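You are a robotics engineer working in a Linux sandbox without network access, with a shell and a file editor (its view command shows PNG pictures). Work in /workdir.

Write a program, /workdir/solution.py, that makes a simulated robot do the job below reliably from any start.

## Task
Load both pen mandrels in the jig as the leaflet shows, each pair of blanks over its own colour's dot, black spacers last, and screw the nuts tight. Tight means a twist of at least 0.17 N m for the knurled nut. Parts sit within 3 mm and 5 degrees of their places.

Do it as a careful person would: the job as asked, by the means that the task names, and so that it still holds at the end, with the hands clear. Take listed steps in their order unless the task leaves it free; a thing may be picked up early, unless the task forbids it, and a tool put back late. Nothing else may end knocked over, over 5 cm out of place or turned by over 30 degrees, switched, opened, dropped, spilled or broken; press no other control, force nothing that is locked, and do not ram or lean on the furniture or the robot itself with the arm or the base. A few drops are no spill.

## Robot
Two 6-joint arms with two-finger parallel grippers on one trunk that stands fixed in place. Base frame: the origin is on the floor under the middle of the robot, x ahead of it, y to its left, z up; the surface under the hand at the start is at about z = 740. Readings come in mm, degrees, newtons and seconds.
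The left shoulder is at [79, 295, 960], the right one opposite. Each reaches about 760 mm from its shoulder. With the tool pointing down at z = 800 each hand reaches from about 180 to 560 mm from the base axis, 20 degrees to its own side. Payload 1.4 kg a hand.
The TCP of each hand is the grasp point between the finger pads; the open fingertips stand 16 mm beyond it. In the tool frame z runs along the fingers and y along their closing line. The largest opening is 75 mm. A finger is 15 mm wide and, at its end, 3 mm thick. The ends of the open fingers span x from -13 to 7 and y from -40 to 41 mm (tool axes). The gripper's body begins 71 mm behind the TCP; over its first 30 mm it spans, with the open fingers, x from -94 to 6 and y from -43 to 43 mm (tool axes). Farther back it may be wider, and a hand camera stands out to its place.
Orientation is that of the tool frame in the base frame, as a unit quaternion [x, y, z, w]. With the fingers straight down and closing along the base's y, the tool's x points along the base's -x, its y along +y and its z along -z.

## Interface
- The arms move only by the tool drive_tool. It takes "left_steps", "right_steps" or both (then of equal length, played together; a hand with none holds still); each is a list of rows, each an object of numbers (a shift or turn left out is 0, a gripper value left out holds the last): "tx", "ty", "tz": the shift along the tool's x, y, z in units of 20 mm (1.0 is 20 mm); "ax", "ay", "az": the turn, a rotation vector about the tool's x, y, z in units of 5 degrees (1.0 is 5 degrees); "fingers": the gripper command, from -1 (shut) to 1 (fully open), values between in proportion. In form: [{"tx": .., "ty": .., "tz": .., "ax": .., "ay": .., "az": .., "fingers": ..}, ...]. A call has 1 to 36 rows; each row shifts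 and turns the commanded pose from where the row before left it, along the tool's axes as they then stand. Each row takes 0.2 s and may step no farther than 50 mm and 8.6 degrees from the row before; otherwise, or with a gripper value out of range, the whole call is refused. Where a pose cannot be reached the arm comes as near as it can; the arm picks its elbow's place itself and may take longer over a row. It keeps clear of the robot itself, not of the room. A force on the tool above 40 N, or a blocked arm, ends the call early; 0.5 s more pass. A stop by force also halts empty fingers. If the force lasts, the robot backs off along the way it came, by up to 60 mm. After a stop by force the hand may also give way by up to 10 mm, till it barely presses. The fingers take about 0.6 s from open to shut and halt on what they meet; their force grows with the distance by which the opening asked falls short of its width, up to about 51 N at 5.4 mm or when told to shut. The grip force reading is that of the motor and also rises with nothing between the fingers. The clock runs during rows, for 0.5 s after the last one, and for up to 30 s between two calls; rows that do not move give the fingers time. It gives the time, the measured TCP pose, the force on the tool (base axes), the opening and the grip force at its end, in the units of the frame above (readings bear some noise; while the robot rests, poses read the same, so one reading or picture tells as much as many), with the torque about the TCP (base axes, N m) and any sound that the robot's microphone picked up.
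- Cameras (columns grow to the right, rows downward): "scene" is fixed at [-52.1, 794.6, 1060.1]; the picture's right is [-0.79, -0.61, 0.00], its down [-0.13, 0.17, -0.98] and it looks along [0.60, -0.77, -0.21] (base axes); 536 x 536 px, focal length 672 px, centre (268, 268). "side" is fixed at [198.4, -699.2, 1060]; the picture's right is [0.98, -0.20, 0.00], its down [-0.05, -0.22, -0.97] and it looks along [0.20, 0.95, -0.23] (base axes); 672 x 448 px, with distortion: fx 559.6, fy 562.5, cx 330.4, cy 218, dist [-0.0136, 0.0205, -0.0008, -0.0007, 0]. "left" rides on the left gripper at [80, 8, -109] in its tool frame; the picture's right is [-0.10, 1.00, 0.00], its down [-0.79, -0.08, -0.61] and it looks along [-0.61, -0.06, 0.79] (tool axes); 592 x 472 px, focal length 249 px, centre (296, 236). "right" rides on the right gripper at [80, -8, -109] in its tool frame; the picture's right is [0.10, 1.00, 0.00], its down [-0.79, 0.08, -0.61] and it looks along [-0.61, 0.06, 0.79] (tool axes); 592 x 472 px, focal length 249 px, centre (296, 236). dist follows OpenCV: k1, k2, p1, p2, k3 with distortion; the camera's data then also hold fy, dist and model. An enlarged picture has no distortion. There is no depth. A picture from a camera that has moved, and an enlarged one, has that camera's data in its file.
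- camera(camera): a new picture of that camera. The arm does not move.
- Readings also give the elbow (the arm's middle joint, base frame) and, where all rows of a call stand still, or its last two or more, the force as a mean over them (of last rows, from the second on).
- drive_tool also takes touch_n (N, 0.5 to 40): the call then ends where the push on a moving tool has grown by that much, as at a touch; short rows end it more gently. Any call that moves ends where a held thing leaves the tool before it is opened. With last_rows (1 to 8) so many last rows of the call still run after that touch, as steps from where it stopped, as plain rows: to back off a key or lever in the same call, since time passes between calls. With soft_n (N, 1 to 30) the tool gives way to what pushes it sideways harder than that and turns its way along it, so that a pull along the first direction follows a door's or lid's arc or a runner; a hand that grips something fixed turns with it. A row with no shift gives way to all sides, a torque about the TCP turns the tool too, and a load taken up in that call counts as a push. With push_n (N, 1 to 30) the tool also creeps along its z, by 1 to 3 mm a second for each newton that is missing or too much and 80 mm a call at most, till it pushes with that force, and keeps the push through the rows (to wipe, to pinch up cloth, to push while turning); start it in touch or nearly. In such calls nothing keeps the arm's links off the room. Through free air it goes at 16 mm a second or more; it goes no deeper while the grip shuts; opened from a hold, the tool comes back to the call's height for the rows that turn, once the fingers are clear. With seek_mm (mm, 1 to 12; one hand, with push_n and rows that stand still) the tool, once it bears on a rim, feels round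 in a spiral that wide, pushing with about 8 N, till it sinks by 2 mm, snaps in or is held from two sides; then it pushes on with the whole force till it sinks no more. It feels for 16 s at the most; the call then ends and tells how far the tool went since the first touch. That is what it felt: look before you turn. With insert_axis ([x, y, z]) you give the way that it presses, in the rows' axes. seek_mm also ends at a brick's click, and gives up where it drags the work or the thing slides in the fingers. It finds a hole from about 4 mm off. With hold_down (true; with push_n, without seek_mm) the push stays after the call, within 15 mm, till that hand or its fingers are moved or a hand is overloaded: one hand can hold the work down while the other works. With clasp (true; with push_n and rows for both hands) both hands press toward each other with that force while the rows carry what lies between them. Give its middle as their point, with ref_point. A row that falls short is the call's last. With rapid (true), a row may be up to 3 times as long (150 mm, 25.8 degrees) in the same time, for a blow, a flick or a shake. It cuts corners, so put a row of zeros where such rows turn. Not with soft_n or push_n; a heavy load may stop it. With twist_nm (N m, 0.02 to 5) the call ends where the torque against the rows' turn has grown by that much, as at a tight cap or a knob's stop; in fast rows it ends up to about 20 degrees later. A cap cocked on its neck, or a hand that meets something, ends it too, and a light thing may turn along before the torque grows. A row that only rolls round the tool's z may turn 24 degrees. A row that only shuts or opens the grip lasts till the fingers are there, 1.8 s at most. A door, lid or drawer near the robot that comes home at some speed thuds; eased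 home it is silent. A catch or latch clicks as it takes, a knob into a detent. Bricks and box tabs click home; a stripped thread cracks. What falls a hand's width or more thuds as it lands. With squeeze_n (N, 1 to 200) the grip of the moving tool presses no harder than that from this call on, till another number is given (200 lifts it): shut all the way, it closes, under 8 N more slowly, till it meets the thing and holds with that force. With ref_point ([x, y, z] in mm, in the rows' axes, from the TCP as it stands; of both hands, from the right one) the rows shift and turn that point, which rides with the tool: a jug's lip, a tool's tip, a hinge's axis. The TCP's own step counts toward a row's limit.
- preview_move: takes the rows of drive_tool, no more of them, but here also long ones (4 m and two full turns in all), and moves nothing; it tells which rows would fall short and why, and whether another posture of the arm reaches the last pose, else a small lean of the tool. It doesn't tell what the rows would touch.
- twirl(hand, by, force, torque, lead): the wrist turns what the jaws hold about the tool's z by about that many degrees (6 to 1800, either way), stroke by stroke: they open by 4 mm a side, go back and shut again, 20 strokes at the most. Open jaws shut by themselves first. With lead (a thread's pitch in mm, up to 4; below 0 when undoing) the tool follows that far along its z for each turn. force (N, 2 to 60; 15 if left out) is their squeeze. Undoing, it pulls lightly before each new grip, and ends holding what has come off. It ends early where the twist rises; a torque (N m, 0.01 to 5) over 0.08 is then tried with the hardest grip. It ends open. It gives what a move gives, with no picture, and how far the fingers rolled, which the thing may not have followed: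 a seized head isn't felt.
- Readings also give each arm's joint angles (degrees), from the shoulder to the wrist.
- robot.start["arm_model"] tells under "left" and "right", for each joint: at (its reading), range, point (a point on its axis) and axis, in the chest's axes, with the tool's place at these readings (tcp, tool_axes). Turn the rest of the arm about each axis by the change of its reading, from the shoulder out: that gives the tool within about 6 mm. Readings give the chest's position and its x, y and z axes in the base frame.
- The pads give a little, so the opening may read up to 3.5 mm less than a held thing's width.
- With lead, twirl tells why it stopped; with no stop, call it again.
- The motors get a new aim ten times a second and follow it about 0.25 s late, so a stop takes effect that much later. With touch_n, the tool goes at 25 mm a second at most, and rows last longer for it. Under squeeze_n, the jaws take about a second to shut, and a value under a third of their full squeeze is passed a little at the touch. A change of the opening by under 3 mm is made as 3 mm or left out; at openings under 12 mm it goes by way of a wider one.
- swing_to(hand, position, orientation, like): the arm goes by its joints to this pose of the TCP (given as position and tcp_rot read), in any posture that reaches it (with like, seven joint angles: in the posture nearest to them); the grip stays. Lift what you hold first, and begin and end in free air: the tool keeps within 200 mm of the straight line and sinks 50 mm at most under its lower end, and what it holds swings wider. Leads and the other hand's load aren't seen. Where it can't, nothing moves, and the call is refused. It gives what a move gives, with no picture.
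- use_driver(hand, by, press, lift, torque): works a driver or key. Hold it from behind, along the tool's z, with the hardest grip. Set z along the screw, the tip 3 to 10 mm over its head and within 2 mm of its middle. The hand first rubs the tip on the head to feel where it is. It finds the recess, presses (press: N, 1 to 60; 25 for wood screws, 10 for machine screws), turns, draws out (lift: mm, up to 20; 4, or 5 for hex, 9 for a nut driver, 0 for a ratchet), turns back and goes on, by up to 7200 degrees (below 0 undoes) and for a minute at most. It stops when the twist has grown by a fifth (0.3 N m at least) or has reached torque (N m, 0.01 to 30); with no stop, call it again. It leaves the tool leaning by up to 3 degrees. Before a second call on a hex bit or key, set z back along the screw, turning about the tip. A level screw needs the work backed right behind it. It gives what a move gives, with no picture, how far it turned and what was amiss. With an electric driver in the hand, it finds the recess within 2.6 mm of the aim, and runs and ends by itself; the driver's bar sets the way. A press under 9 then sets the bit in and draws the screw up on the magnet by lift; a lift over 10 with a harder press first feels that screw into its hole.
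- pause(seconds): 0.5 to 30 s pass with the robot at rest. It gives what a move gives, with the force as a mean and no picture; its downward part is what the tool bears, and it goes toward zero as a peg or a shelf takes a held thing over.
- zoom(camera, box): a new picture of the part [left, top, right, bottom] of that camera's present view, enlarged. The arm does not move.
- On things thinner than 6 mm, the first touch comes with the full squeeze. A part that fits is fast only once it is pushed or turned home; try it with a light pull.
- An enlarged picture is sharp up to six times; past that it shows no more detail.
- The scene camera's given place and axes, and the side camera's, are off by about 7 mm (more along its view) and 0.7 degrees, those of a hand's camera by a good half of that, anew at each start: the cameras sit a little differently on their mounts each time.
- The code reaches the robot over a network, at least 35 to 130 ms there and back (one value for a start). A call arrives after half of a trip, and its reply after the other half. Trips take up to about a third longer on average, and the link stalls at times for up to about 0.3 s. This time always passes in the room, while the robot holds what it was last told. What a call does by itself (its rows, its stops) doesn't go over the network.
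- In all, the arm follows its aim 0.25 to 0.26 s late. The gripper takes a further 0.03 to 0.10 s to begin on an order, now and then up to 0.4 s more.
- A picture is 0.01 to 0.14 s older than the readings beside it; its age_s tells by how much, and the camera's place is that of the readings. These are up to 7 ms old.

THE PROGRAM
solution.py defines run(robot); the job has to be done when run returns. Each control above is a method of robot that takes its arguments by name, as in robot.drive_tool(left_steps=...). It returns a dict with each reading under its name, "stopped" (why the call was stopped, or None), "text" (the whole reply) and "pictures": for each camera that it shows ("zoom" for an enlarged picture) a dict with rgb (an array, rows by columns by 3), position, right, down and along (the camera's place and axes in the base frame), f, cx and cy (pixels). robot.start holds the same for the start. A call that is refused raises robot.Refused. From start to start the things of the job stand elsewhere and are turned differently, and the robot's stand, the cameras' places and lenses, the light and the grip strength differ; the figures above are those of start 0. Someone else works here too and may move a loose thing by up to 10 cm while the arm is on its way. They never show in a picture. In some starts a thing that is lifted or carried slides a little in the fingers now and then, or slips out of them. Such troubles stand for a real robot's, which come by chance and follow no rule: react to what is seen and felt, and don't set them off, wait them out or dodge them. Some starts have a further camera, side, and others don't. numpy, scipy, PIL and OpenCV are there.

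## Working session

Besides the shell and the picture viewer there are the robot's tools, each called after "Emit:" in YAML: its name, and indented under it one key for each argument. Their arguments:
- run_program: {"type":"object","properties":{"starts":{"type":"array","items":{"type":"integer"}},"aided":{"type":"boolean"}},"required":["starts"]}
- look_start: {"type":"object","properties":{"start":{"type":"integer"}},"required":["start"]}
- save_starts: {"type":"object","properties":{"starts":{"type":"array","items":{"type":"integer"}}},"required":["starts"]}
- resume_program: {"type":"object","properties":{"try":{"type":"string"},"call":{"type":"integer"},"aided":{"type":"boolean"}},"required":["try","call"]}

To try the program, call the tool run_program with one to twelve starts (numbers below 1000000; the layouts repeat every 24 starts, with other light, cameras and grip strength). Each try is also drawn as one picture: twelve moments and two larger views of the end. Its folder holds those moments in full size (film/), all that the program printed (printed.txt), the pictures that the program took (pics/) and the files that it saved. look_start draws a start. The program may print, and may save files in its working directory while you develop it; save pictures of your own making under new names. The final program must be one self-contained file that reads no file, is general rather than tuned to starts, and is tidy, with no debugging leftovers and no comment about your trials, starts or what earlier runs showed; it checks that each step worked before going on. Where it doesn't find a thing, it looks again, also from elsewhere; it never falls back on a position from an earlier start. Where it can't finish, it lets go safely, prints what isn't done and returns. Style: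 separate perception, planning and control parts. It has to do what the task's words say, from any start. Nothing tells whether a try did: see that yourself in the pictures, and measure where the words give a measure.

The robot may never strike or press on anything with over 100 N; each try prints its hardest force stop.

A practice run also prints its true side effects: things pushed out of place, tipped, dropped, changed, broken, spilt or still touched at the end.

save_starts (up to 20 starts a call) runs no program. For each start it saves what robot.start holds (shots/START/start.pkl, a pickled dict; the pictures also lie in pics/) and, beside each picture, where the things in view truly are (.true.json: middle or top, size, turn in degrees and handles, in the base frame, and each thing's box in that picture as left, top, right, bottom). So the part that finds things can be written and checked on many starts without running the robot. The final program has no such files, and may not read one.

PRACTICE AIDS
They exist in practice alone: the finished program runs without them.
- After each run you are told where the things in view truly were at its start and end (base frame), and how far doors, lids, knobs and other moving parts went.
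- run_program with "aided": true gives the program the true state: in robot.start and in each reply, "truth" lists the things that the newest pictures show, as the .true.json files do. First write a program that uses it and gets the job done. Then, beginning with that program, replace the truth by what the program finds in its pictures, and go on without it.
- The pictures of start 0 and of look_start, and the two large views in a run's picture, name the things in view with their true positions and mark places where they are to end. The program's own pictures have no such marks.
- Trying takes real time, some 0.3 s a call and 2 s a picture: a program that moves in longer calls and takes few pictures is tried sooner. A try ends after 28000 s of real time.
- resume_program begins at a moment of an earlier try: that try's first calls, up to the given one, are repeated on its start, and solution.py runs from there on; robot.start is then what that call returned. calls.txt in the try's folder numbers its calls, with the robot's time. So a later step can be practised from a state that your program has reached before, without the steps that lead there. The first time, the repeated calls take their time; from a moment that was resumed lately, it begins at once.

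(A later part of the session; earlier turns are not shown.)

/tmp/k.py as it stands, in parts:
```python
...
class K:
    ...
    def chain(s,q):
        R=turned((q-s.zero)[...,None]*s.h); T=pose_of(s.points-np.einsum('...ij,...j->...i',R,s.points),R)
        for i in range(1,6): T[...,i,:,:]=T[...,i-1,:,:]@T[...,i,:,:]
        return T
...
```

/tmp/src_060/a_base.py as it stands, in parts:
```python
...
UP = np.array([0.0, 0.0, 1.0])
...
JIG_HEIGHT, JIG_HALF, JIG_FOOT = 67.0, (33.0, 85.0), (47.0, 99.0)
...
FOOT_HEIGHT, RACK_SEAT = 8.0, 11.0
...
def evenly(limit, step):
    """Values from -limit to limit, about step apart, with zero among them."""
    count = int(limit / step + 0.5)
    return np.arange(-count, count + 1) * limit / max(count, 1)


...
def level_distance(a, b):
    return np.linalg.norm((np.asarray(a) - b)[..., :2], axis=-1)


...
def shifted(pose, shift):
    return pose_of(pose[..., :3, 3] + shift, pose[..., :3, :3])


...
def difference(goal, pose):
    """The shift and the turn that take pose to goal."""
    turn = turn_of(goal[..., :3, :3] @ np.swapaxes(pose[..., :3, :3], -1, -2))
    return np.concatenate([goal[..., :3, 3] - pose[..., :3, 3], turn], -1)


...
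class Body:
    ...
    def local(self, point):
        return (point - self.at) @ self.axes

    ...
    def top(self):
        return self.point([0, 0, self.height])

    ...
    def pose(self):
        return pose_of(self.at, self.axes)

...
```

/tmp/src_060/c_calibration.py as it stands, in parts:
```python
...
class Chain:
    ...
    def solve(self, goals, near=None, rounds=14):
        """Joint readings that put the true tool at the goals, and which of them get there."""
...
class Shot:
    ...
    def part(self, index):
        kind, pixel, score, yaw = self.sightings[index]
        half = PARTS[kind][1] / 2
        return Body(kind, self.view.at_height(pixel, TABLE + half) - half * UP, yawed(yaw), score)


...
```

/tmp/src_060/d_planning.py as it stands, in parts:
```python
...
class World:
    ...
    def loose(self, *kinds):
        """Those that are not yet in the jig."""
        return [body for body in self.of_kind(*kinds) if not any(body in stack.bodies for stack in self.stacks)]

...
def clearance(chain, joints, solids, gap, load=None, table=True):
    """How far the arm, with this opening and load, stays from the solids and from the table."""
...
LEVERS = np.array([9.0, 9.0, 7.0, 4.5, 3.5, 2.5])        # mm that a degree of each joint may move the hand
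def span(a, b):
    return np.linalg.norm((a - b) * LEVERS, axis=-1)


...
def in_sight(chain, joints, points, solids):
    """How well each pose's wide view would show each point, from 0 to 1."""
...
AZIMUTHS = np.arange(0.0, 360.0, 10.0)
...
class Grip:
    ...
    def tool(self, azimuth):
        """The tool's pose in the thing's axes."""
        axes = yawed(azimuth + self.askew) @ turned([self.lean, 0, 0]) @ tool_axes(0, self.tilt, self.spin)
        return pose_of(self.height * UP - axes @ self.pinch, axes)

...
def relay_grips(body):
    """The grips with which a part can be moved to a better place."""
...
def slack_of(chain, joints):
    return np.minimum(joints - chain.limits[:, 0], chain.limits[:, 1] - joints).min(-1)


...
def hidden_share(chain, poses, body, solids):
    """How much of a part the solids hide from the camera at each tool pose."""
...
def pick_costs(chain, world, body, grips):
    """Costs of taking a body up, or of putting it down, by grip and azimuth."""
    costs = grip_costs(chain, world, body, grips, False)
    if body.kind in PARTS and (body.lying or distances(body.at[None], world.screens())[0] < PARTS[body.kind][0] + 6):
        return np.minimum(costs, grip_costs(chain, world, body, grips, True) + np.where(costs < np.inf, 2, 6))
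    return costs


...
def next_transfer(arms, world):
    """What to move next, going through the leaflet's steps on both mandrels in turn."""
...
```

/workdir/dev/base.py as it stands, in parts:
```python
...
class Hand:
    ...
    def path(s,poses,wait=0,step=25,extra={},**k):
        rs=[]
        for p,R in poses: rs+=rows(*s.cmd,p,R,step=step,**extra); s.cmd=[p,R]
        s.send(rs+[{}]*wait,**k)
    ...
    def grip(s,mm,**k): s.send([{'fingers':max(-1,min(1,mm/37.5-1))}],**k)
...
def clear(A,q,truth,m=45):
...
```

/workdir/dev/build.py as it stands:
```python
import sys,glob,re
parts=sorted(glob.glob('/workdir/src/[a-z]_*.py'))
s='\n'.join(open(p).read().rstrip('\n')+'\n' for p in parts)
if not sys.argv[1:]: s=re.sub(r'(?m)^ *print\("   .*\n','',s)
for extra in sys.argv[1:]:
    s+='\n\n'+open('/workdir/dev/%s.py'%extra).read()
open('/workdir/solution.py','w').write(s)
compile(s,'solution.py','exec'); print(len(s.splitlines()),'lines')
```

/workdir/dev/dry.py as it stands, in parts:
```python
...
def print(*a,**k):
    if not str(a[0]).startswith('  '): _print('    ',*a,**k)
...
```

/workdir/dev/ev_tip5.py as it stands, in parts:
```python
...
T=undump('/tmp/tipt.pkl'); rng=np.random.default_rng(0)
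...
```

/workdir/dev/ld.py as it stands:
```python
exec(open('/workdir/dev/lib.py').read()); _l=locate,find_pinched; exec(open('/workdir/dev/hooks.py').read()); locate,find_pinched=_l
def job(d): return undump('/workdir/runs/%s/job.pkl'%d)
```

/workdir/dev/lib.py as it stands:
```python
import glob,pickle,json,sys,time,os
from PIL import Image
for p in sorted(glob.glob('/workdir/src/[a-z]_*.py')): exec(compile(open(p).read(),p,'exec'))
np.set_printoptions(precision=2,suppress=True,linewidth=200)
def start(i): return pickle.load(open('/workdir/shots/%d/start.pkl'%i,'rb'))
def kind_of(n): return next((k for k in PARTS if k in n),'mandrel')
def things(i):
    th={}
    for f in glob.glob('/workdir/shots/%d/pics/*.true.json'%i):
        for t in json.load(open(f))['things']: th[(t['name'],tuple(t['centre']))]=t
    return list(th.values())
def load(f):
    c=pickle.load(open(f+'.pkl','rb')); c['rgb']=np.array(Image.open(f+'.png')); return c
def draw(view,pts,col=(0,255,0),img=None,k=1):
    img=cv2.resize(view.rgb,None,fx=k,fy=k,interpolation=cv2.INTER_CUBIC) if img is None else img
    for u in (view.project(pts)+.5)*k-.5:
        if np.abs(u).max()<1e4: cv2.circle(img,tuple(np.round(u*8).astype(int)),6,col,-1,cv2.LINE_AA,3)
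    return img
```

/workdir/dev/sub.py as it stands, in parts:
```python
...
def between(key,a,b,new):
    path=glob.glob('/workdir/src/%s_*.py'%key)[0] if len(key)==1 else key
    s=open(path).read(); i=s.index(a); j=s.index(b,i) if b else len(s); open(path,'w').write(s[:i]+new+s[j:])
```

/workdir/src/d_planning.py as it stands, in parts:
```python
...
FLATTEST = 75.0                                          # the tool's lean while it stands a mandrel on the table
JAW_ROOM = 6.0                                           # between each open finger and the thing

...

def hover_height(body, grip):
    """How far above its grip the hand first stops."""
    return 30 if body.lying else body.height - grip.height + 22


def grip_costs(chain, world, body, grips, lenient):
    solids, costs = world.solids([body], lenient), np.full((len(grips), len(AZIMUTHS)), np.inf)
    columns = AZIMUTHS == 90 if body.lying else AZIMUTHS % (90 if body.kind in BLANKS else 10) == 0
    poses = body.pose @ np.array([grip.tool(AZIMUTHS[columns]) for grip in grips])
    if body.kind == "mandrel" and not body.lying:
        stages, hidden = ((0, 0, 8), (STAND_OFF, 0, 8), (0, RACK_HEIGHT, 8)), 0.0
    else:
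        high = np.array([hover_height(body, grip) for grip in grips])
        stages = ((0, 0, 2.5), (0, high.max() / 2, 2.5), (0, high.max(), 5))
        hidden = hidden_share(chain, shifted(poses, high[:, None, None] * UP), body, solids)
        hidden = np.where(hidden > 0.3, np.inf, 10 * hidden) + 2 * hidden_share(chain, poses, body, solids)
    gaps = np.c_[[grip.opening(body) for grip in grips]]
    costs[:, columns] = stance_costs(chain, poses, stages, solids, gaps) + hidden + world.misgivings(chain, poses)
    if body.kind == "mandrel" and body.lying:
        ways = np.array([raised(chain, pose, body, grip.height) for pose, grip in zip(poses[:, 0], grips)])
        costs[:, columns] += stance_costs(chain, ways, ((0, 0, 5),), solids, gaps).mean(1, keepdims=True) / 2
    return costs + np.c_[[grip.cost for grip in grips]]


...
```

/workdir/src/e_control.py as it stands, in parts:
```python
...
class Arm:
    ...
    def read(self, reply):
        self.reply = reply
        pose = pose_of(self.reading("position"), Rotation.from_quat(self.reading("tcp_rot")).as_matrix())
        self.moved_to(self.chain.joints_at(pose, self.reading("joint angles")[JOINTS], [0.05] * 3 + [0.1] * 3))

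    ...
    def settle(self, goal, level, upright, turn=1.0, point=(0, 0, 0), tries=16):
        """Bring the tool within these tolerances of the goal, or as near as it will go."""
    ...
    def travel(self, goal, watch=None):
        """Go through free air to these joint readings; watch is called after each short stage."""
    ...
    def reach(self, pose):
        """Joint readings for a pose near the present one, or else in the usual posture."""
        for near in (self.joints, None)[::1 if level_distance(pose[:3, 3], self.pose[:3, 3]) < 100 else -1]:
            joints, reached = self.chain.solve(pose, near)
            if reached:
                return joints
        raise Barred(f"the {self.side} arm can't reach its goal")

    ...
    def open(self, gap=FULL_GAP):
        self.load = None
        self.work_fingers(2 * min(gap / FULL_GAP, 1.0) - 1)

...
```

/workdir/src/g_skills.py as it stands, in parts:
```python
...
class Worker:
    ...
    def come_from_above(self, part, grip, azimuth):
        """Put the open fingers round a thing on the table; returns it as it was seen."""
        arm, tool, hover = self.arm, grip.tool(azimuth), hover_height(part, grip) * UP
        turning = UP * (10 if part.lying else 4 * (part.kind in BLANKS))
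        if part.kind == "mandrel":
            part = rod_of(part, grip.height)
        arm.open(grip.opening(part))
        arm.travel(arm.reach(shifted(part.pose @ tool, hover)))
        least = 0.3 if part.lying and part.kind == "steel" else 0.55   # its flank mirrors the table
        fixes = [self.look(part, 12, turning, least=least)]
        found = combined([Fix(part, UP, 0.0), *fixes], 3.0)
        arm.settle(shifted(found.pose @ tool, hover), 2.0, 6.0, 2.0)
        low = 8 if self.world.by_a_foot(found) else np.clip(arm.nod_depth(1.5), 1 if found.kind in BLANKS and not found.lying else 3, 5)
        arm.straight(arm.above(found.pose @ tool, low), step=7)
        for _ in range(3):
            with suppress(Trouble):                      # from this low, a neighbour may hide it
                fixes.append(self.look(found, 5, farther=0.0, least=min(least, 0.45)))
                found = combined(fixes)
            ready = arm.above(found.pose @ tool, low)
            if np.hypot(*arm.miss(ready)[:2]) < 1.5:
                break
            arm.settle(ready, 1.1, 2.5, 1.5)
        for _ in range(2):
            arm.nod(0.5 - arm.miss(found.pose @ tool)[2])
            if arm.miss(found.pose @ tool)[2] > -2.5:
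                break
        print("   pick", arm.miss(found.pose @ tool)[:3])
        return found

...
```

```bash
cd /workdir; cat src/e_control.py src/h_job.py
```

```text
# ======================================================================================
# Control
# ======================================================================================

# Degrees by which each joint trails its aim: without load, for each N m of load, and to one side.
FRICTION = np.array([0.37, 0.65, 1.0, 0.75, 0.85, 0.85])
LOAD_FRICTION = np.array([0, 0.095, 0, 0.25, 0, 0])
BIAS = np.array([0.0, -0.35, -0.1, 0.0, 0.0, 0.0])
COMPLIANCE = np.array([0, 0.6, 0.7, 5, 5, 5])             # degrees for each N m that a held thing adds
STICTION = np.array([0.45, 0.6, 0.45, 0.4, 0.4, 0.35])
TAP_GAIN = np.array([0.45, 0.38, 0.48, 0.4, 0.42, 0.38])   # how far a joint follows a tap of one row
GEAR_PLAY, READING_NOISE = 0.15, 0.1
STRETCHED = 44.0                                         # with the elbow straighter, a tap throws the hand about
STAGE = 40.0


class Arm:
    """One arm with its hand and camera."""

    def __init__(self, robot, side, world):
        self.robot, self.side, self.world = robot, side, world
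        self.chain = Chain(robot.start, side)
        self.play, self.joints, self.load = np.zeros(6), self.chain.zero, None
        self.stiction = np.array([STICTION] * 2)         # downward and upward, as last felt
        self.drift = np.zeros(6)                         # by how much moves have lately missed
        self.read(robot.start)
        self.aim = self.joints
        self.command = self.chain.read_pose(self.joints)

    # ---- Readings

    def read(self, reply):
        self.reply = reply
        pose = pose_of(self.reading("position"), Rotation.from_quat(self.reading("tcp_rot")).as_matrix())
        self.moved_to(self.chain.joints_at(pose, self.reading("joint angles")[JOINTS], [0.05] * 3 + [0.1] * 3))

    def reading(self, name):
        return np.array(self.reply[f"{self.side}_{name}"], float)

    def moved_to(self, joints):
        change = joints - self.joints
        self.play = np.clip(self.play + change * (np.abs(change) > READING_NOISE) / GEAR_PLAY, -1, 1)
        self.joints = joints

    gap = property(lambda self: float(self.reading("finger_gap")))
    twist = property(lambda self: float(self.reading("torque")[2]))
    pose = property(lambda self: self.chain.pose(self.joints, self.play))
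    held = property(lambda self: self.load.posed(self.pose @ self.load.pose))

    def view(self, box):
        """An enlarged picture, with the camera where it truly is."""
        view = View(self.robot.zoom(camera=self.side, box=[int(edge) for edge in box])["pictures"]["zoom"])
        tool = view.pose @ np.linalg.inv(self.chain.read_mount)
        self.moved_to(self.chain.joints_at(tool, self.joints, [0.05] * 3 + [0.01] * 3))
        view.pose = self.pose @ self.chain.mount()
        return view

    def wide_view(self):
        """The half of the picture that the hand leaves free, at twice the size."""
        width, height = self.frame.size // 2
        left, right = self.view((0, 0, width, height)), self.view((width, 0, 2 * width, height))
        gain = np.median((left.rgb[:, -1] + 1.0) / (right.rgb[:, 0] + 1.0), 0)
        halves = [left.rgb / np.maximum(gain, 1), right.rgb * np.minimum(gain, 1)]
        left.rgb, left.pose = np.hstack(halves).round().astype(np.uint8), right.pose
        return left

    def close_view(self, points, border=8.0):
        """An enlarged picture of these points, with a border in mm."""
        frame = self.frame
        pixels = frame.project(points)
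        reach = np.ptp(pixels, axis=0) / 2 + border * frame.focal / frame.depth(points).min()
        half = frame.size / 2 * np.clip((2 * reach / frame.size).max(), 1 / 6, 1)
        middle = np.clip((pixels.min(0) + pixels.max(0)) / 2, half, frame.size - half)
        return self.view(np.r_[middle - half, middle + half].round())

    @property
    def frame(self):
        """The camera as it now stands, without a new picture."""
        view = copy(self.chain.lens)
        view.pose = self.pose @ self.chain.mount()
        return view

    # ---- Moves

    def rows_to(self, aim, rapid):
        """The rows that take the commanded pose to these joint aims."""
        goal, rows = self.chain.read_pose(aim), []
        shift, turn = np.split(difference(goal, self.command), 2)
        count = int(max(np.linalg.norm(shift) / 49, np.linalg.norm(turn) / 8.5) / (1 + 2 * rapid)) + 1
        for _ in range(count):
            values = np.r_[shift @ self.command[:3, :3] / 20, turn @ self.command[:3, :3] / 5] / count
            rows.append(dict(zip(("tx", "ty", "tz", "ax", "ay", "az"), values.tolist())))
            self.command = pose_of(self.command[:3, 3] + shift / count, turned(turn / count) @ self.command[:3, :3])
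        self.command, self.aim = goal, aim
        self.moved_to(np.clip(self.joints, aim - 3.5 * FRICTION, aim + 3.5 * FRICTION))
        return rows

    def drive(self, aims, **options):
        """Go through joint aims, a row each."""
        self.send([row for aim in aims for row in self.rows_to(aim, "rapid" in options)], **options)

    def send(self, rows, **options):
        for first in range(0, len(rows), 36):
            self.read(self.robot.drive_tool(**{f"{self.side}_steps": rows[first:first + 36]}, **options))
            stopped = self.reply["stopped"]
            if stopped or any("out of reach" in key for key in self.reply):
                self.aim, self.command = self.joints, self.chain.read_pose(self.joints)
                self.resync()
                raise Stopped(f"the {self.side} arm was stopped: {stopped}") if stopped else Short(f"the {self.side} arm fell short")

    def resync(self):
        """Tell the arm its commanded pose outright; rows only tell it steps, whose errors add up."""
        with suppress(self.robot.Refused):
            self.read(self.robot.swing_to(hand=self.side, position=self.command[:3, 3].tolist(),
                                          orientation=Rotation.from_matrix(self.command[:3, :3]).as_quat().tolist(),
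                                          like=self.reading("joint angles").tolist()))

    def friction(self, joints):
        return FRICTION + LOAD_FRICTION * np.abs(self.chain.loads(joints))

    def bias(self, joints):
        """The middle of the friction's band: the aim that leaves each joint free of it."""
        if self.load is None:
            return BIAS + self.drift
        lifts = np.degrees(self.chain.jacobian(self.chain.links(joints), self.load.middle)[..., 2, :]) / 1000
        return BIAS + self.drift + COMPLIANCE * WEIGHTS[self.load.kind] * lifts

    def glide(self, way, rest=2, **options):
        """Go through joint poses, a row each, with aims that lead them by the friction."""
        way = np.vstack([way] + [way[-1]] * rest)
        leads = [np.clip((self.aim - self.bias(self.joints) - self.joints) / self.friction(self.joints), -1, 1)]
        for step in np.diff(way, axis=0, prepend=[self.joints]):
            leads.append(np.clip(leads[-1] + step / 0.15, -1, 1))
        self.drive(way + self.bias(way) + leads[1:] * self.friction(way), **options)

    def tap(self, wanted):
        """Move the joints by small angles: a short, strong aim breaks their friction."""
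        before, way = self.joints, np.sign(wanted)
        index = (way > 0).astype(int), np.arange(6)
        middle = before + self.bias(before)
        kick = way * (self.friction(before) + self.stiction[index]) + wanted / TAP_GAIN
        self.drive([middle, middle + kick, middle + wanted, middle + wanted], rapid=True)
        self.play[0] = 0.0                               # the jolt leaves the first joint anywhere in its play
        short = (np.abs(wanted) - (self.joints - before) * way) * np.abs(way)
        stuck = (short > 0.85 * np.abs(wanted)) & (way != 0)
        self.stiction[index] = np.clip(self.stiction[index] + 0.1 * stuck + np.clip(short, -0.25, 0.1) / 2, -0.3, 1.1)

    def miss(self, goal, point=(0, 0, 0)):
        """The shift of a point of the tool, and the turn, that would take the tool to the goal."""
        offset = pose_of(point, np.eye(3))
        return difference(goal @ offset, self.pose @ offset)

    def settle(self, goal, level, upright, turn=1.0, point=(0, 0, 0), tries=16):
        """Bring the tool within these tolerances of the goal, or as near as it will go."""
        allowed, gently = np.array([level, level, upright, turn, turn, turn]), self.joints[2] < STRETCHED
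        long_moves = 0
        for _ in range(tries):
            miss = self.miss(goal, point) / allowed
            if np.linalg.norm(miss) < 1 or long_moves > 3 - 2 * gently:
                return
            slope = self.chain.jacobian(self.chain.links(self.joints), point) / allowed[:, None]
            effects = np.linalg.norm(slope, axis=0)
            for held_still in (1e6, 0.0):                # the first joint has most play, so it is spared if it can be
                wanted = np.linalg.solve(slope.T @ slope + np.diag(0.03 * effects ** 2 + 0.3 + held_still * np.eye(6)[0]),
                                         slope.T @ miss)
                if np.linalg.norm(miss - slope @ wanted) < 0.8:
                    break
            if gently or np.abs(wanted[:3]).max() > 1.0 or np.abs(wanted).max() > 2.0:
                self.follow([self.reach(goal)], 12)
                long_moves += 1
                continue
            worth = np.abs(wanted) * effects
            try:
                self.tap(np.clip(wanted, -0.6, 0.6) * (worth > min(0.3, worth.max() / 2)))
            except Short:                                # close to the robot's body, there is no room for taps
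                gently = True

    def follow(self, way, step=45.0, rest=2):
        self.glide(paced([self.joints, *way], step), rest)

    def straight(self, *goals, step=9.0, **options):
        """Move the tool along straight lines through these poses."""
        pose, poses = self.pose, []
        for goal in goals:
            change = difference(goal, pose)
            count = int(np.linalg.norm(change * TURN_WEIGHT) / step) + 2
            shares = np.linspace(0, 1, count + 1)[1:, None]
            poses += list(pose_of(pose[:3, 3] + shares * change[:3], turned(shares * change[3:]) @ pose[:3, :3]))
            pose = goal
        way, reached = self.chain.solve(np.array(poses), self.joints)
        if not reached.all():
            raise Barred(f"the {self.side} arm can't go straight to its goal")
        self.glide(way, **options)

    def nodded(self, joints, depth):
        """These joints, with the hand lowered by the shoulder alone."""
        return joints + [0, -depth / self.chain.jacobian(self.chain.links(joints))[2, 1], 0, 0, 0, 0]

    def nod(self, depth):
        """Lower the hand in a way that lets no other joint stray."""
        self.glide(np.linspace(self.joints, self.nodded(self.joints, depth), 6)[1:])

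    def nod_depth(self, sideways):
        """How deep a nod is that takes the fingers this far along their closing line."""
        way = self.chain.jacobian(self.chain.links(self.joints))[:3, 1]
        return sideways * abs(way[2]) / (abs(way[:2] @ self.pose[:2, 1]) + 1e-6)

    def above(self, pose, depth):
        """The pose from which a nod of that depth leads to this one."""
        return self.chain.pose(self.nodded(self.reach(pose), -depth))

    def swing(self, pose, centre, first, last, step=6.0, **options):
        """Turn the tool from a pose about the upright through centre, from one angle to another."""
        count = int(abs(last - first) / step) + 2
        angles = np.interp(np.arange(1.0, count + 1), [0, 1, count - 1, count], [0, 0.5, count - 1.5, count - 1]) / (count - 1)
        way, reached = self.chain.solve(swung(pose, centre, first + angles * (last - first)))
        if not reached.all():
            raise Barred(f"the {self.side} arm can't swing round the nut")
        self.glide(way, **options)

    def back_off(self):
        """Out from between the things, by the way that leaves most room."""
        steps, options = np.linspace(0.2, 1, 5)[:, None], []
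        for back, up in ((0, 50), (STAND_OFF, 0), (STAND_OFF, 20), (30, 45), (0, 20)):
            goals = shifted(self.pose, steps * (up * UP - back * forward(self.pose)))
            joints, reached = self.chain.solve(goals, self.joints)
            if reached.all():
                options.append((clearance(self.chain, joints, self.world.solids(), self.gap, self.load).sum(), goals[-1]))
        if options:
            self.straight(max(options, key=lambda option: option[0])[1])

    def travel(self, goal, watch=None):
        """Go through free air to these joint readings; watch is called after each short stage."""
        self.resync()
        way = route(self.chain, self.joints, goal, self.world.solids(), self.gap, self.load)
        if way is None:
            raise Barred(f"the {self.side} arm has no free way")
        if watch:
            rows = paced(way, 25)
            gone = np.linalg.norm(np.diff(self.chain.pose(rows)[:, :3, 3], axis=0), axis=1).cumsum()
            for stage in np.split(rows, np.flatnonzero(np.diff(gone // STAGE, prepend=0)) + 1):
                self.glide(stage)
                watch()
        else:
            self.follow(way[1:])
            self.drift += 0.2 * np.clip(goal - self.joints, -1, 1) * (np.abs(goal - way[-2]) > 1.5)

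    def reach(self, pose):
        """Joint readings for a pose near the present one, or else in the usual posture."""
        for near in (self.joints, None)[::1 if level_distance(pose[:3, 3], self.pose[:3, 3]) < 100 else -1]:
            joints, reached = self.chain.solve(pose, near)
            if reached:
                return joints
        raise Barred(f"the {self.side} arm can't reach its goal")

    def rise(self):
        """From the start, straight up to over the tallest thing."""
        place = self.pose[:3, 3] * [1, 1, 0] + (TABLE + 312) * UP
        axes = tool_axes(bearing(place - self.chain.points[0]), 22)
        self.follow([self.chain.solve(pose_of(place, axes), self.joints)[0]])

    def park(self):
        """Out of the other arm's way."""
        outward = np.sign(self.chain.points[0, 1]) * 60
        place = self.chain.points[0] * [1, 1, 0] + 290 * heading(outward) + (TABLE + 315) * UP
        goal = self.chain.solve(pose_of(place, tool_axes(outward, 20)))[0]
        if span(goal, self.joints) > 60:
            self.travel(goal)

    # ---- Fingers

    def work_fingers(self, fingers, **options):
        with suppress(Stopped):                          # a stop halts the fingers, but eases the arm
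            return self.send([{"fingers": fingers}, {}], **options)
        self.send([{"fingers": fingers}, {}], **options)

    def open(self, gap=FULL_GAP):
        self.load = None
        self.work_fingers(2 * min(gap / FULL_GAP, 1.0) - 1)

    def shut(self, force):
        self.work_fingers(-1.0, squeeze_n=force)

# ======================================================================================
# The job
# ======================================================================================

class Job:
    MOST_SETBACKS = 20

    def __init__(self, robot):
        self.world = World()
        self.arms = [Arm(robot, side, self.world) for side in ("left", "right")]
        self.survey = Survey(self.arms, self.world)
        self.worker, self.transfer = None, None          # these stay set while a step is unfinished
        self.lost, self.doubted = None, []

    def call_up(self, arm):
        self.survey.take_turn(arm)
        self.worker = Worker(arm, self.world)
        return self.worker

    def take(self, transfer):
        worker, body = self.call_up(transfer.arm), transfer.body
        try:
            worker.take(body, transfer.grip, transfer.taking)
        except Trouble as trouble:
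            self.world.mishaps.append((transfer.arm.chain, body.pose @ transfer.grip.tool(transfer.taking)))
            self.doubt(body, isinstance(trouble, (Retry, Barred)))
            raise

    def doubt(self, body, mildly):
        """A thing that was not taken as planned is searched for anew, sooner or later."""
        in_hole = hole_under(self.world, body.at) is not None
        if not (in_hole and mildly):
            self.doubted.append(body)
        if body in self.world.bodies and self.doubted.count(body) > (2 if in_hole else 1 if mildly else 0):
            self.world.bodies.remove(body)

    def put_down(self, place, azimuth):
        """A part that has lain may roll or tip back, so it is left to be searched for."""
        part, self.lost = self.worker.put_down(place, self.transfer.grip, azimuth), place.at
        if not self.transfer.body.lying:
            self.worker.see_standing(part)

    def deliver(self, transfer):
        worker, goal, grip, kind = self.worker, transfer.goal, transfer.grip, transfer.body.kind
        if goal is None:
            return worker.set_mandrel_aside()
        if isinstance(goal, Body):
            return self.put_down(goal, transfer.leaving)
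        fit_in = {"mandrel": worker.insert_mandrel, "nut": worker.start_nut}.get(kind, worker.thread_part)
        for attempts_left in (3, 2, 1, 0):
            try:
                return fit_in(goal, self.world.jig.yaw + transfer.leaving + HEX_PLAY * (kind in BLANKS))
            except Trouble as trouble:
                if not worker.holds():
                    raise
                if not attempts_left:
                    entry = pose_of(goal.entry(transfer.body), self.world.jig.axes)
                    self.world.mishaps.append((transfer.arm.chain, entry @ grip.tool(transfer.leaving)))
                    raise
                print(f"Trying again: {trouble}.")
            if kind == "mandrel":
                worker.raise_mandrel()
            else:
                worker.arm.back_off()

    def turn_nut_over(self, stack):
        """A nut that has slid past the thread is tried the other way up."""
        transfer = overturning(self.arms, self.world, stack)
        if transfer is None:
            raise Hopeless("no hand can turn the nut over")
        self.transfer = replace(transfer, body=transfer.goal, taking=transfer.leaving)   # it is never put back
        self.call_up(transfer.arm).take_nut_off(stack, transfer.grip, transfer.taking)
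        self.deliver(self.transfer)

    def recover(self):
        """Get the hand empty and into the open after a setback."""
        worker, arm, transfer = self.worker, self.worker.arm, self.transfer
        kind, goal, self.lost = transfer.body.kind, transfer.goal, arm.pose[:3, 3]
        if worker.holds() and kind == "mandrel":
            return worker.set_mandrel_aside()
        if worker.holds():
            arm.back_off()
            return self.put_down(transfer.body, transfer.taking)
        arm.open(min(arm.gap + 2 * JAW_ROOM, FULL_GAP))
        arm.back_off()
        if (isinstance(goal, Stack) and goal.bodies and goal.needs == kind and kind in self.world.missing()
                and level_distance(self.lost, goal.socket) < 80):
            worker.look_on_rod(goal, kind, transfer.grip, self.world.jig.yaw + transfer.leaving)

    def step(self):
        """Do the next thing that is left to do."""
        loose_nuts = [stack for stack in self.world.stacks if stack.needs is None and not stack.tight]
        if self.worker:
            self.recover()
        elif self.world.missing():
            self.survey.review(self.world.jig.at if self.lost is None else self.lost)
        elif loose_nuts and not loose_nuts[0].threaded:
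            self.turn_nut_over(loose_nuts[0])
        elif loose_nuts:
            arm, grip, azimuth = best_wrench(self.arms, self.world, loose_nuts[0])
            self.call_up(arm).screw_down(loose_nuts[0], grip, azimuth)
        else:
            transfer = next_transfer(self.arms, self.world)
            if transfer is None:
                raise Hopeless("no hand can get at the next part")
            self.transfer = transfer
            self.take(transfer)
            self.deliver(transfer)
        self.worker = None

    def work(self):
        self.survey.run()
        setbacks = 0
        while self.worker or not all(stack.tight for stack in self.world.stacks):
            try:
                self.step()
            except Trouble as trouble:
                print(f"Setback: {trouble}.")
                setbacks += 1
                if setbacks > self.MOST_SETBACKS:
                    raise Hopeless("there were too many setbacks") from trouble

    def finish(self):
        """Leave the hands empty and clear, and tell what is left undone."""
        for _ in range(2):
            with suppress(Trouble):
                if self.worker:
                    self.recover()
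                self.worker = None
        for arm in self.arms:
            with suppress(Trouble):
                arm.park()
        for stack in self.world.stacks:
            if stack.needs:
                print(f"The {stack.colour} side still lacks: {', '.join(ORDER[len(stack.bodies):])}.")
            elif not stack.tight:
                print(f"The nut on the {stack.colour} side is not tight.")


def run(robot):
    job = Job(robot)
    try:
        job.work()
        print("Both mandrels are loaded and their nuts are tight.")
    except (Hopeless, Trouble) as reason:
        print(f"The job is not done: {reason}.")
    job.finish()
```

```bash
cd /workdir; cat src/f_survey.py; cat dev/x_cont.py; tail -60 runs/061_start117/detail.txt
```

```text
class Survey:
    """Looks over the table with both hands, calibrates the arms and maps what it finds."""

    def __init__(self, arms, world):
        self.arms, self.world = arms, world
        self.shots, self.fingertips = [], {}
        self.random = np.random.default_rng(0)
        cells = np.stack(np.meshgrid(*[np.arange(*ends, 30) for ends in AREA], TABLE), -1).reshape(-1, 3) + OVER_FLOOR
        self.cells = cells[np.min([level_distance(cells, arm.chain.points[0]) for arm in arms], 0) < 700]
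        self.unseen = np.ones(len(self.cells))

    def take_turn(self, arm):
        for other in self.arms:
            if other is not arm:
                other.park()

    def shoot(self, arm):
        view = arm.wide_view()
        sightings = [(part.kind, view.project(part.middle), part.score, part.yaw) for part in find_parts(view, 0.52)]
        view.forget()
        self.unseen *= 1 - 0.75 * in_sight(arm.chain, arm.joints[None], self.cells, self.world.screens())[0]
        return Shot(arm.chain, arm.joints, arm.play, view, sightings)

    def learn(self, arm):
        """Take a shot and let it correct the calibration."""
        known = [part for part, _ in gather(self.shots, 16)]
        self.shots.append(self.shoot(arm))
        align(self.shots[-1], known)
        self.calibrate(22)

    def calibrate(self, tolerance):
        return adjust([arm.chain for arm in self.arms], self.shots, gather(self.shots, tolerance), self.fingertips)

    def interest(self, places):
        """What a look at each cell is worth: most where it is unseen and near to these places."""
        nearest = level_distance(self.cells[:, None], places).min(1)
        return self.unseen * (0.15 + np.exp(-(nearest / 170) ** 2))

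    def go_to_best(self, arm, poses, merit):
        for index in np.argsort(-merit)[:8]:
            way = route(arm.chain, arm.joints, poses[index], self.world.solids(), arm.gap, arm.load)
            with suppress(Stopped):
                if way:
                    return arm.follow(way[1:], rest=4)
        raise Trouble(f"the {arm.side} arm finds no place to look from")

    def high_poses(self, arm):
        """Poses to look down from, and how well each shows each cell."""
        self.take_turn(arm)
        poses = viewpoints(arm.chain, self.world, 900, TABLE + 295, (8, 38), self.random)
        return poses, in_sight(arm.chain, poses, self.cells, self.world.screens())

    def explore(self, arm, looks):
        """Look from above at the parts of the table that have been seen least."""
        poses, sight = self.high_poses(arm)
        for _ in range(looks):
            marks = np.array([part.middle for part, _ in gather(self.shots, 16)]).reshape(-1, 3)
            overlap = np.minimum(in_sight(arm.chain, poses, marks, self.world.screens()).sum(1), 4) + 0.5
            self.go_to_best(arm, poses, sight @ self.interest(marks if len(marks) else [[400.0, 0, TABLE]]) * overlap)
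            self.learn(arm)

    def refine(self, arm, looks):
        """Look at the parts from postures like those of the work, each unlike those before."""
        self.take_turn(arm)
        poses = viewpoints(arm.chain, self.world, 900, TABLE + 130, (20, 48), self.random)
        marks = np.array([part.middle for part, members in gather(self.shots, 12) if len(members) > 1])
        sight = np.minimum(in_sight(arm.chain, poses, marks, self.world.screens()).sum(1), 7)
        for _ in range(looks):
            before = np.array([shot.joints for shot in self.shots if shot.chain is arm.chain])
            self.go_to_best(arm, poses, sight * np.linalg.norm(poses[:, None] - before, axis=-1).min(1) ** 0.7)
            self.learn(arm)

    def see_fingertips(self, arm):
        views = [shot.view for shot in self.shots if shot.chain is arm.chain]
        own = copy(views[0])
        own.pose = arm.chain.mount()
        self.fingertips[arm.chain] = find_fingertips(views, own.project(FINGERTIP * [[1, -1, 1], [1, 1, 1]]))

    def map_fixtures(self):
        views = [shot.view for shot in self.shots]
        jig, rack = find_jig(views), find_mandrels(views)
        if jig and rack:
            self.world.jig, self.world.bodies = jig, [jig, *rack]
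        return bool(jig and rack)

    def map_parts(self):
        """Put the best-seen parts of each kind on the map; tells whether all are there."""
        self.world.bodies = [body for body in self.world.bodies if body not in self.world.loose(*PARTS)]
        views = [shot.view for shot in self.shots]
        for part, members in sorted(gather(self.shots, 10), key=lambda group: -group[0].score):
            if (len(self.world.of_kind(part.kind)) < COUNTS[part.kind] and len(members) > 1
                    and all(level_distance(part.at, other.at) > 12 for other in self.world.bodies)):
                self.world.bodies.append(confirm(part, views, [3, 3, 0, 0, 0, 10 * (part.kind in BLANKS)], (3, 2, 2)))
        return not self.world.missing()

    def map_clutter(self):
        solids = [solid for body in self.world.bodies for solid in solids_of(body)]
        circles = find_clutter([shot.view for shot in self.shots], lambda cells: distances(cells + UP, solids) < 25)
        self.world.clutter = [column(place, radius + 20) for place, radius in circles]

    def run(self):
        for arm in self.arms:
            arm.rise()
        for attempt in range(4):
            for arm in self.arms:
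                self.explore(arm, 3 if attempt else 5)
            self.calibrate(14)
            if self.map_fixtures():
                break
        else:
            raise Trouble("the jig and the mandrels were not found")
        self.map_parts()
        self.map_clutter()
        for arm in self.arms[::-1]:
            self.refine(arm, 5)
            self.see_fingertips(arm)
        for attempts_left in (2, 1, 0):
            self.calibrate(10)
            self.map_fixtures()
            if self.map_parts() or not attempts_left:
                break
            for arm in self.arms:
                self.explore(arm, 2)
        self.map_clutter()
        self.world.mark_spots()
        self.cells = np.vstack([self.cells, *map(perches_of, self.world.fixtures)])
        self.world.stacks = [Stack(self.world.jig, side) for side in (1, -1)]

    # ---- Things that have gone astray

    def masked(self, arm, view, bodies):
        for hull in finger_hulls(arm.pose, arm.gap) + [hull for body in bodies for hull in hulls_of(body)]:
            view.hide(hull)
        return view

    def is_new(self, place, least, without=()):
        """Whether a place is this far from all that the map holds."""
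        return AREA[0][0] - 30 < place[0] < AREA[0][1] and distances(place[None], self.world.solids(without))[0] > least

    def strays(self, arm, shot, lost):
        """The missing things that close views show where a shot has something that is not on the map."""
        view, tried, finds = self.masked(arm, shot.view, self.world.bodies), [], []
        patches = sorted(find_patches(view), key=lambda patch: level_distance(view.at_height(patch[0], TABLE), lost))
        for pixel, kinds in [(pixel, (kind,)) for kind, pixel, *_ in shot.sightings] + patches:
            place = view.at_height(pixel, TABLE + 8)
            kinds = [kind for kind in self.world.missing() if kind in kinds]
            new = self.is_new(place, 5) or "mandrel" in kinds and self.is_new(view.at_height(pixel, TABLE + SHANK + 13), 5)
            if (kinds and new and len(tried) < 7 and level_distance(place, view.eye) < 520
                    and all(level_distance(place, other) > 10 for other in tried)):
                tried.append(place)
                close = self.masked(arm, arm.close_view(place[None], 75 if "mandrel" in kinds else 35), self.world.bodies)
                finds += sorted(find for kind in kinds
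                                for find in identify(seen_toward(kind, close, close.project(place)), close))[-1:]
        return [find for find in finds if self.is_new(find.body.middle, 3)]

    def perched(self, arm):
        """The missing parts that close views surely show on the jig or on the rack."""
        finds = []
        for fixture, kind in product(self.world.fixtures, set(self.world.missing()) & set(PARTS)):
            places = perches_of(fixture)
            places = places[in_sight(arm.chain, arm.joints[None], places, self.world.screens())[0] > 0.7] - OVER_FLOOR
            if len(places) > 5:
                close = self.masked(arm, arm.close_view(places, 20), self.world.of_kind(*PARTS))
                finds += sorted(identify([body.moved(place) for place in places for body in resting_poses(kind)], close))[-1:]
        return [find for find in finds if find.sure]

    def review(self, lost):
        """Find what the map lacks, beginning round the place where it was lost; two looks have to agree."""
        self.unseen, earlier, latest = np.ones(len(self.cells)), [], []
        for turn, arm in enumerate(sorted(self.arms, key=lambda arm: level_distance(arm.chain.points[0], lost)) * 4):
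            poses, sight = self.high_poses(arm)
            for look in range(4):
                merit = sight @ self.interest([lost]) + sum(
                    300 * from_a_corner(arm.chain, poses, find.body, self.world.screens()) for find in latest)
                self.go_to_best(arm, poses, merit * (span(poses, arm.joints) > 150))
                earlier, latest = earlier + latest, self.strays(arm, self.shoot(arm), lost)
                latest += self.perched(arm) if turn or look > 1 else []
                for body in filter(None, starmap(agreed, product(latest, earlier))):
                    if body.kind in self.world.missing() and self.is_new(body.middle, 1, self.world.fixtures):
                        self.world.bodies.append(handier(self.arms, self.world, body))
                if not self.world.missing():
                    return
        raise Hopeless(f"a thing is not found again ({', '.join(self.world.missing())})")
def cont(robot,path,before=None):
    robot,J=resumed(robot,path+'/job.pkl'); W=J.world; t=time.time()
    for a in J.arms:
        a.robot=robot; a.read(robot.start); a.aim=a.joints; a.command=a.chain.read_pose(a.joints); a.load=None
    for s in W.stacks: s.threaded=getattr(s,'threaded',s.tight)
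    J.worker=None; Survey.run=lambda s:None
    try:
        if before: before(J)
        J.work(); print('Both done')
    except (Hopeless,Trouble) as e: print('The job is not done',e)
    except Exception: print(traceback.format_exc()[-900:])
    J.finish(); snap(robot,'end'); dump(J,'job.pkl'); dump([l for l in LOG if l[0]!='see'],'log.pkl')
    print('calls',robot.n,'setbacks',SETB[0],'t %.0f'%robot.t,'real %.0f'%(time.time()-t),[len(s.bodies) for s in W.stacks],[s.tight for s in W.stacks])
   load [ 0.1 -0.  -0. ] [-0.  0.  0.] 0.78
   tip [-0.72 -1.05  0.29] [-0.5  0.1  0.2  0.1] 0.67
   engage -0.4 [ 0.43  0.35 -6.89]
   apart 0.4
   lowered 101 of 105 [-1.1  0.1 -1.8]
   seated 0.69 [ 0.66  0.46 -0.3 ] yaw 20
  > yellow [537.  66.] l tilt 45 lean 0 askew 0 az 270.0 270.0 cost 11.1 [330.  20.] call 395 see 111 t 683
   pick [ 0.33  0.28 -0.02]
   load [-0.3 -0.   0.1] [ 0.1  0.2 -0. ] 0.92
   load [ 0.  -0.1  0. ] [-0.2 -0.   0. ] 0.90
  > yellow [330.  19.] r tilt 48 lean 0.0 askew 0.0 az 90.0 0.0 cost 6.2 yellow call 416 see 116 t 725
   pick [0.99 1.18 1.59]
   load [-0.3 -0.2 -0.2] [ 0.  0. -0.] 0.96
   load [0.6 0.1 0.2] [ 0.1 -1.1  0.1] 0.96
   tip [-0.3  -1.97  0.3 ] [-0.4 -0.5  0.6  0. ] 0.67
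   engage -0.4 [ 0.18  0.33 -8.74]
   apart 0.5
   lowered 91 of 93 [-1.1 -0.6 -1.8]
   seated 0.95 [ 0.75  0.95 -0.41] yaw 4
  > purple [577.  58.] l tilt 48 lean 0.0 askew 0.0 az 270.0 0.0 cost 6.8 purple call 454 see 127 t 794
   pick [-0.59  0.45 -0.63]
   load [-0.2 -0.1  0.5] [ 0.2  1.2 -0. ] 0.80
   load [-0.1  0.2  0.3] [ 1.3 -0.6  0.1] 0.96
   tip [ 0.53  0.25 -0.12] [ 0.1  0.2 -0.1] 0.59
   engage -0.4 [-0.09 -0.35 -8.82]
   apart 0.7
   lowered 91 of 93 [-0.7  0.3 -2. ]
   seated 0.98 [ 0.71  1.05 -0.36] yaw 5
  > steel [492. -87.] r tilt 45 lean 0.0 askew 0.0 az 30.0 40.0 cost 4.9 yellow call 484 see 136 t 853
   pick [ 0.84 -0.76  1.41]
   load [-0.2  0.2 -0.1] [ 0.  0. -0.] 0.60
   load [ 0.2 -0.  -0. ] [ 0.   0.1 -0. ] 0.67
   tip [ 1.4  -0.61 -0.13] [ 0.   0.  -0.1 -0.5  0.2  0.1 -0. ] 0.64
   engage -0.4 [ -0.4    0.87 -10.4 ]
   apart 0.9
   lowered 38 of 44 [-1.3 -0.1 -1.4]
   seated 0.59 [-1.59  0.45 -0.  ] yaw 10
  > steel [550. -41.] r tilt 45 lean 0.0 askew 0.0 az 50.0 50.0 cost 6.1 purple call 529 see 149 t 922
   pick [-0.21  0.09  0.86]
   load [0.  0.1 0.2] [ 0. -0.  0.] 0.67
   !1 deliver thread_part engage carry travel follow glide glide drive send call 543 see 152 gap [32.8, 0.2]
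Setback: the right arm was stopped: stopped in row 14 (right hand): the held thing left the tool; the commanded pose is now the measured one.
   review 32 [('steel', array([495.,  88., 754.]), False, 0, 0.84)] []
  > steel [495.  88.] l tilt 15 lean -20 askew 0.0 az 310.0 320.0 cost 26.4 [330.  60.] call 750 see 631 t 1304
   !2 take take take come_from_above look call 758 see 632 gap [25.0, 12.4]
Setback: the steel is not seen where it should be.
   review 22 [('steel', array([495.,  87., 754.]), False, 0, 0.83)] []
  > steel [495.  87.] l tilt 15 lean -20 askew 0.0 az 310.0 320.0 cost 29.5 [330.  60.] call 925 see 1075 t 1625
   !3 take take take come_from_above look call 933 see 1076 gap [25.2, 12.4]
Setback: the steel is not seen where it should be.
   review 26 [('steel', array([494.,  87., 754.]), False, 0, 0.9)] []
  > steel [494.  87.] l tilt 15 lean -20 askew 0.0 az 310.0 320.0 cost 36.5 [330.  60.] call 1114 see 1510 t 1975
   !4 take take take come_from_above look call 1118 see 1511 gap [25.2, 12.4]
Setback: the steel is not seen where it should be.
   review 14 [('steel', array([494.,  88., 754.]), False, 0, 0.81)] []
   !5  call 1213 see 1757 gap [37.2, 12.4]
The job is not done: no hand can get at the next part.
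The purple side still lacks: steel, spacer, nut.
The yellow side still lacks: spacer, nut.
calls 1217 setbacks 5 t 2179 real 1521 [5, 6] [False, False]
```

```bash
cd /workdir; cp -r src /tmp/src_061; cat > /tmp/e.py <<'EOF'
import sys; sys.path.insert(0,'/workdir/dev'); from sub import *
sub('d','''        hidden = hidden_share(chain, shifted(poses, high[:, None, None] * UP), body, solids)
        hidden = np.where(hidden > 0.3, np.inf, 10 * hidden) + 2 * hidden_share(chain, poses, body, solids)
''','''        hidden = hidden_share(chain, shifted(poses, high[:, None, None] * UP), body, world.solids([body]))
        hidden = np.where((hidden > HALF_HIDDEN) & (not lenient), np.inf, 10 * hidden) + 2 * hidden_share(chain, poses, body, solids)
''')
sub('d','''def hover_height(body, grip):''','''def peeking_pose(arm, world, pose, body):
    """This pose of the tool if its camera has a free view of the body, or else the nearest one that has."""
    solids = world.solids([body])
    if hidden_share(arm.chain, pose[None, None], body, solids) <= HALF_HIDDEN:
        return pose
    shifts = np.array(list(product(evenly(75, 15), evenly(75, 15), (0, 25, 50))))
    poses = shifted(pose, shifts)
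    joints, reached = arm.chain.solve(poses, arm.reach(pose))
    usable = reached & (clearance(arm.chain, joints, solids, arm.gap) > 8) & (in_sight(arm.chain, joints, body.top[None], [])[:, 0] > 0)
    costs = 200 * hidden_share(arm.chain, poses[None], body, solids)[0] + np.linalg.norm(shifts, axis=1)
    return poses[usable][costs[usable].argmin()] if usable.any() else pose


def hover_height(body, grip):''')
sub('d','''JAW_ROOM = 6.0  ''','''HALF_HIDDEN = 0.3                                        # with more of it hidden, a part is not found surely
JAW_ROOM = 6.0  ''')
sub('g','''        arm.travel(arm.reach(shifted(part.pose @ tool, hover)))
        least = 0.3''','''        arm.travel(arm.reach(peeking_pose(arm, self.world, shifted(part.pose @ tool, hover), part)))
        least = 0.3''')
sub('g','''        arm.settle(shifted(found.pose @ tool, hover), 2.0, 6.0, 2.0)
''','''        if level_distance(arm.pose[:3, 3], (part.pose @ tool)[:3, 3]) > 12:
            arm.travel(arm.reach(shifted(found.pose @ tool, hover)))
        arm.settle(shifted(found.pose @ tool, hover), 2.0, 6.0, 2.0)
''')
EOF
python3 /tmp/e.py; grep -n "def evenly" -A4 src/a_base.py; grep -n "def shifted" -A6 src/a_base.py
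cat > /tmp/t.py <<'EOF'
exec(open('/workdir/dev/ld.py').read())
J=job('061_start117'); W=J.world; W.mishaps.clear()
t=time.time(); T=next_transfer(J.arms,W); print(time.time()-t,T.arm.side,T.body.kind,T.body.at,T.grip,T.taking,T.cost, getattr(T.goal,'at',None))
arm=T.arm; pose=shifted(T.body.pose@T.grip.tool(T.taking),hover_height(T.body,T.grip)*UP)
print(hidden_share(arm.chain,pose[None,None],T.body,W.solids([T.body])))
t=time.time();p=peeking_pose(arm,W,pose,T.body); print(time.time()-t,p[:3,3]-pose[:3,3],hidden_share(arm.chain,p[None,None],T.body,W.solids([T.body])))
print(W.jig.local(T.body.at))
EOF
python3 dev/build.py hooks x_full; python3 /tmp/t.py
```

```text
121:def evenly(limit, step):
122-    """Values from -limit to limit, about step apart, with zero among them."""
123-    count = int(limit / step + 0.5)
124-    return np.arange(-count, count + 1) * limit / max(count, 1)
125-
150:def shifted(pose, shift):
151-    return pose_of(pose[..., :3, 3] + shift, pose[..., :3, :3])
152-
153-
154-def swung(pose, centre, angles):
155-    """A pose turned about the upright through centre, rising and sinking as on the thread."""
156-    return pose_of(centre + np.multiply.outer(angles, UP) * PITCH / 360, yawed(angles)) @ shifted(pose, -centre)
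3369 lines
3.4185354709625244 left steel [493.65  87.73 748.17] Grip(tilt=4, height=9.966666666666667, pinch=(1.5, 0, 12), cost=4.0, lean=-20, askew=0.0, spin=0.0) 350.0 30.851330571861926 [330.  20. 740.]
[[1.]]
0.109100341796875 [45. 75.  0.] [[0.5]]
[46.72 41.6   8.  ]
```

```bash
cd /workdir; cat > /tmp/e.py <<'EOF'
import sys; sys.path.insert(0,'/workdir/dev'); from sub import *
sub('d','evenly(75, 15), evenly(75, 15), (0, 25, 50)','evenly(120, 15), evenly(120, 15), (0, 25, 50)')
sub('d','costs = 200 * hidden_share','costs = 300 * hidden_share')
EOF
python3 /tmp/e.py; python3 dev/build.py hooks x_full; python3 /tmp/t.py; cat > /tmp/t2.py <<'EOF'
exec(open('/workdir/dev/ld.py').read())
J=job('061_start117'); W=J.world; W.mishaps.clear()
b=[x for x in W.loose('steel') if x.at[2]>745][0]
print(W.jig.at,W.jig.yaw,JIG_FOOT,FOOT_HEIGHT)
for arm in J.arms:
    G=relay_grips(b)
    c=pick_costs(arm.chain,W,b,G)
    for k in np.argsort(c,axis=None)[:8]:
        g,a=np.unravel_index(k,c.shape)
        if np.isfinite(c[g,a]):
            pose=shifted(b.pose@G[g].tool(AZIMUTHS[a]),hover_height(b,G[g])*UP)
            p=peeking_pose(arm,W,pose,b)
            print(arm.side,G[g].tilt,G[g].lean,AZIMUTHS[a],c[g,a].round(1),hidden_share(arm.chain,pose[None,None],b,W.solids([b])),p[:3,3]-pose[:3,3],hidden_share(arm.chain,p[None,None],b,W.solids([b])))
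EOF
python3 /tmp/t2.py
```

```text
3369 lines
3.097491502761841 left steel [493.65  87.73 748.17] Grip(tilt=4, height=9.966666666666667, pinch=(1.5, 0, 12), cost=4.0, lean=-20, askew=0.0, spin=0.0) 350.0 30.851330571861926 [330.  20. 740.]
[[1.]]
0.29636383056640625 [45. 75.  0.] [[0.5]]
[46.72 41.6   8.  ]
[446.43  46.7  740.17] -0.6914123906100234 (47.0, 99.0) 8.0
left 4 -20 350.0 25.0 [[1.]] [45. 75.  0.] [[0.5]]
left 4 -20 0.0 25.8 [[1.]] [45. 15. 50.] [[0.5]]
left 4 -20 340.0 27.7 [[1.]] [30. 75. 25.] [[0.5]]
left 15 -20 330.0 31.8 [[1.]] [60. 30.  0.] [[0.]]
left 4 -20 330.0 32.6 [[1.]] [-15. -15.  50.] [[1.]]
left 15 -20 320.0 34.9 [[1.]] [45. 30.  0.] [[0.]]
```

```bash
cd /workdir; cat > /tmp/e.py <<'EOF'
import sys; sys.path.insert(0,'/workdir/dev'); from sub import *
between('d','def peeking_pose(','def hover_height(','''def with_free_view(arm, world, pose, body):
    """Joint readings for this pose of the tool or, if the body is hidden from there, for the nearest that shows it."""
    chain, joints, solids = arm.chain, arm.reach(pose), world.solids([body])
    if hidden_share(chain, pose[None, None], body, solids) <= HALF_HIDDEN:
        return joints
    nearby = joints + np.random.default_rng(0).normal(size=(6000, 6)) * 65 / LEVERS
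    nearby = nearby[(slack_of(chain, nearby) > 3) & (in_sight(chain, nearby, body.top[None], [])[:, 0] > 0)]
    nearby = np.vstack([joints, nearby[clearance(chain, nearby, solids, arm.gap) > 12]])
    return nearby[np.argmin(500 * hidden_share(chain, chain.pose(nearby)[None], body, solids)[0] + span(nearby, joints))]


''')
sub('g','arm.travel(arm.reach(peeking_pose(arm, self.world, shifted(part.pose @ tool, hover), part)))','arm.travel(with_free_view(arm, self.world, shifted(part.pose @ tool, hover), part))')
sub('g','''        if level_distance(arm.pose[:3, 3], (part.pose @ tool)[:3, 3]) > 12:
''','''        if span(arm.joints, arm.reach(shifted(part.pose @ tool, hover))) > 25:
''')
EOF
python3 /tmp/e.py; python3 dev/build.py hooks x_full; grep -n "def hover_height" -B3 -A2 src/d_planning.py; cat > /tmp/t2.py <<'EOF'
exec(open('/workdir/dev/ld.py').read())
J=job('061_start117'); W=J.world; W.mishaps.clear()
b=[x for x in W.loose('steel') if x.at[2]>745][0]
for arm in J.arms:
    G=relay_grips(b)
    c=pick_costs(arm.chain,W,b,G)
    for k in np.argsort(c,axis=None)[:8]:
        g,a=np.unravel_index(k,c.shape)
        if np.isfinite(c[g,a]):
            pose=shifted(b.pose@G[g].tool(AZIMUTHS[a]),hover_height(b,G[g])*UP)
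            t=time.time();q=with_free_view(arm,W,pose,b); p=arm.chain.pose(q)
            print(arm.side,G[g].tilt,G[g].lean,AZIMUTHS[a],c[g,a].round(1),hidden_share(arm.chain,pose[None,None],b,W.solids([b])),difference(p,pose).round(),hidden_share(arm.chain,p[None,None],b,W.solids([b])),span(q,arm.reach(pose)).round(),'%.1f'%(time.time()-t), q.round())
EOF
python3 /tmp/t2.py
```

```text
3367 lines
430-    return nearby[np.argmin(500 * hidden_share(chain, chain.pose(nearby)[None], body, solids)[0] + span(nearby, joints))]
431-
432-
433:def hover_height(body, grip):
434-    """How far above its grip the hand first stops."""
435-    return 30 if body.lying else body.height - grip.height + 22
left 4 -20 350.0 25.0 [[1.]] [ 81.  86.   4.   6. -17.  -3.] [[0.]] 97.0 0.2 [10. 62. 54. 49. 79. -0.]
left 4 -20 0.0 25.8 [[1.]] [ 97.  54.  12.   5. -24. -14.] [[0.]] 104.0 0.2 [12. 59. 60. 38. 77.  1.]
left 4 -20 340.0 27.7 [[1.]] [ 60.  54.   2.   5. -17. -15.] [[0.]] 77.0 0.2 [ 15.  65.  46.  59.  78. -17.]
left 15 -20 330.0 31.8 [[1.]] [ 63.  52.   7.   8. -18. -14.] [[0.]] 77.0 0.2 [ 15.  55.  67.  41.  76. -24.]
left 4 -20 330.0 32.6 [[1.]] [ 27.   4.  26.  -9. -10. -16.] [[0.]] 60.0 0.1 [ 17.  72.  29.  77.  64. -25.]
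left 15 -20 320.0 34.9 [[1.]] [ 31.   2.  29.  -7. -12. -16.] [[0.]] 60.0 0.2 [ 17.  59.  55.  56.  61. -32.]
```

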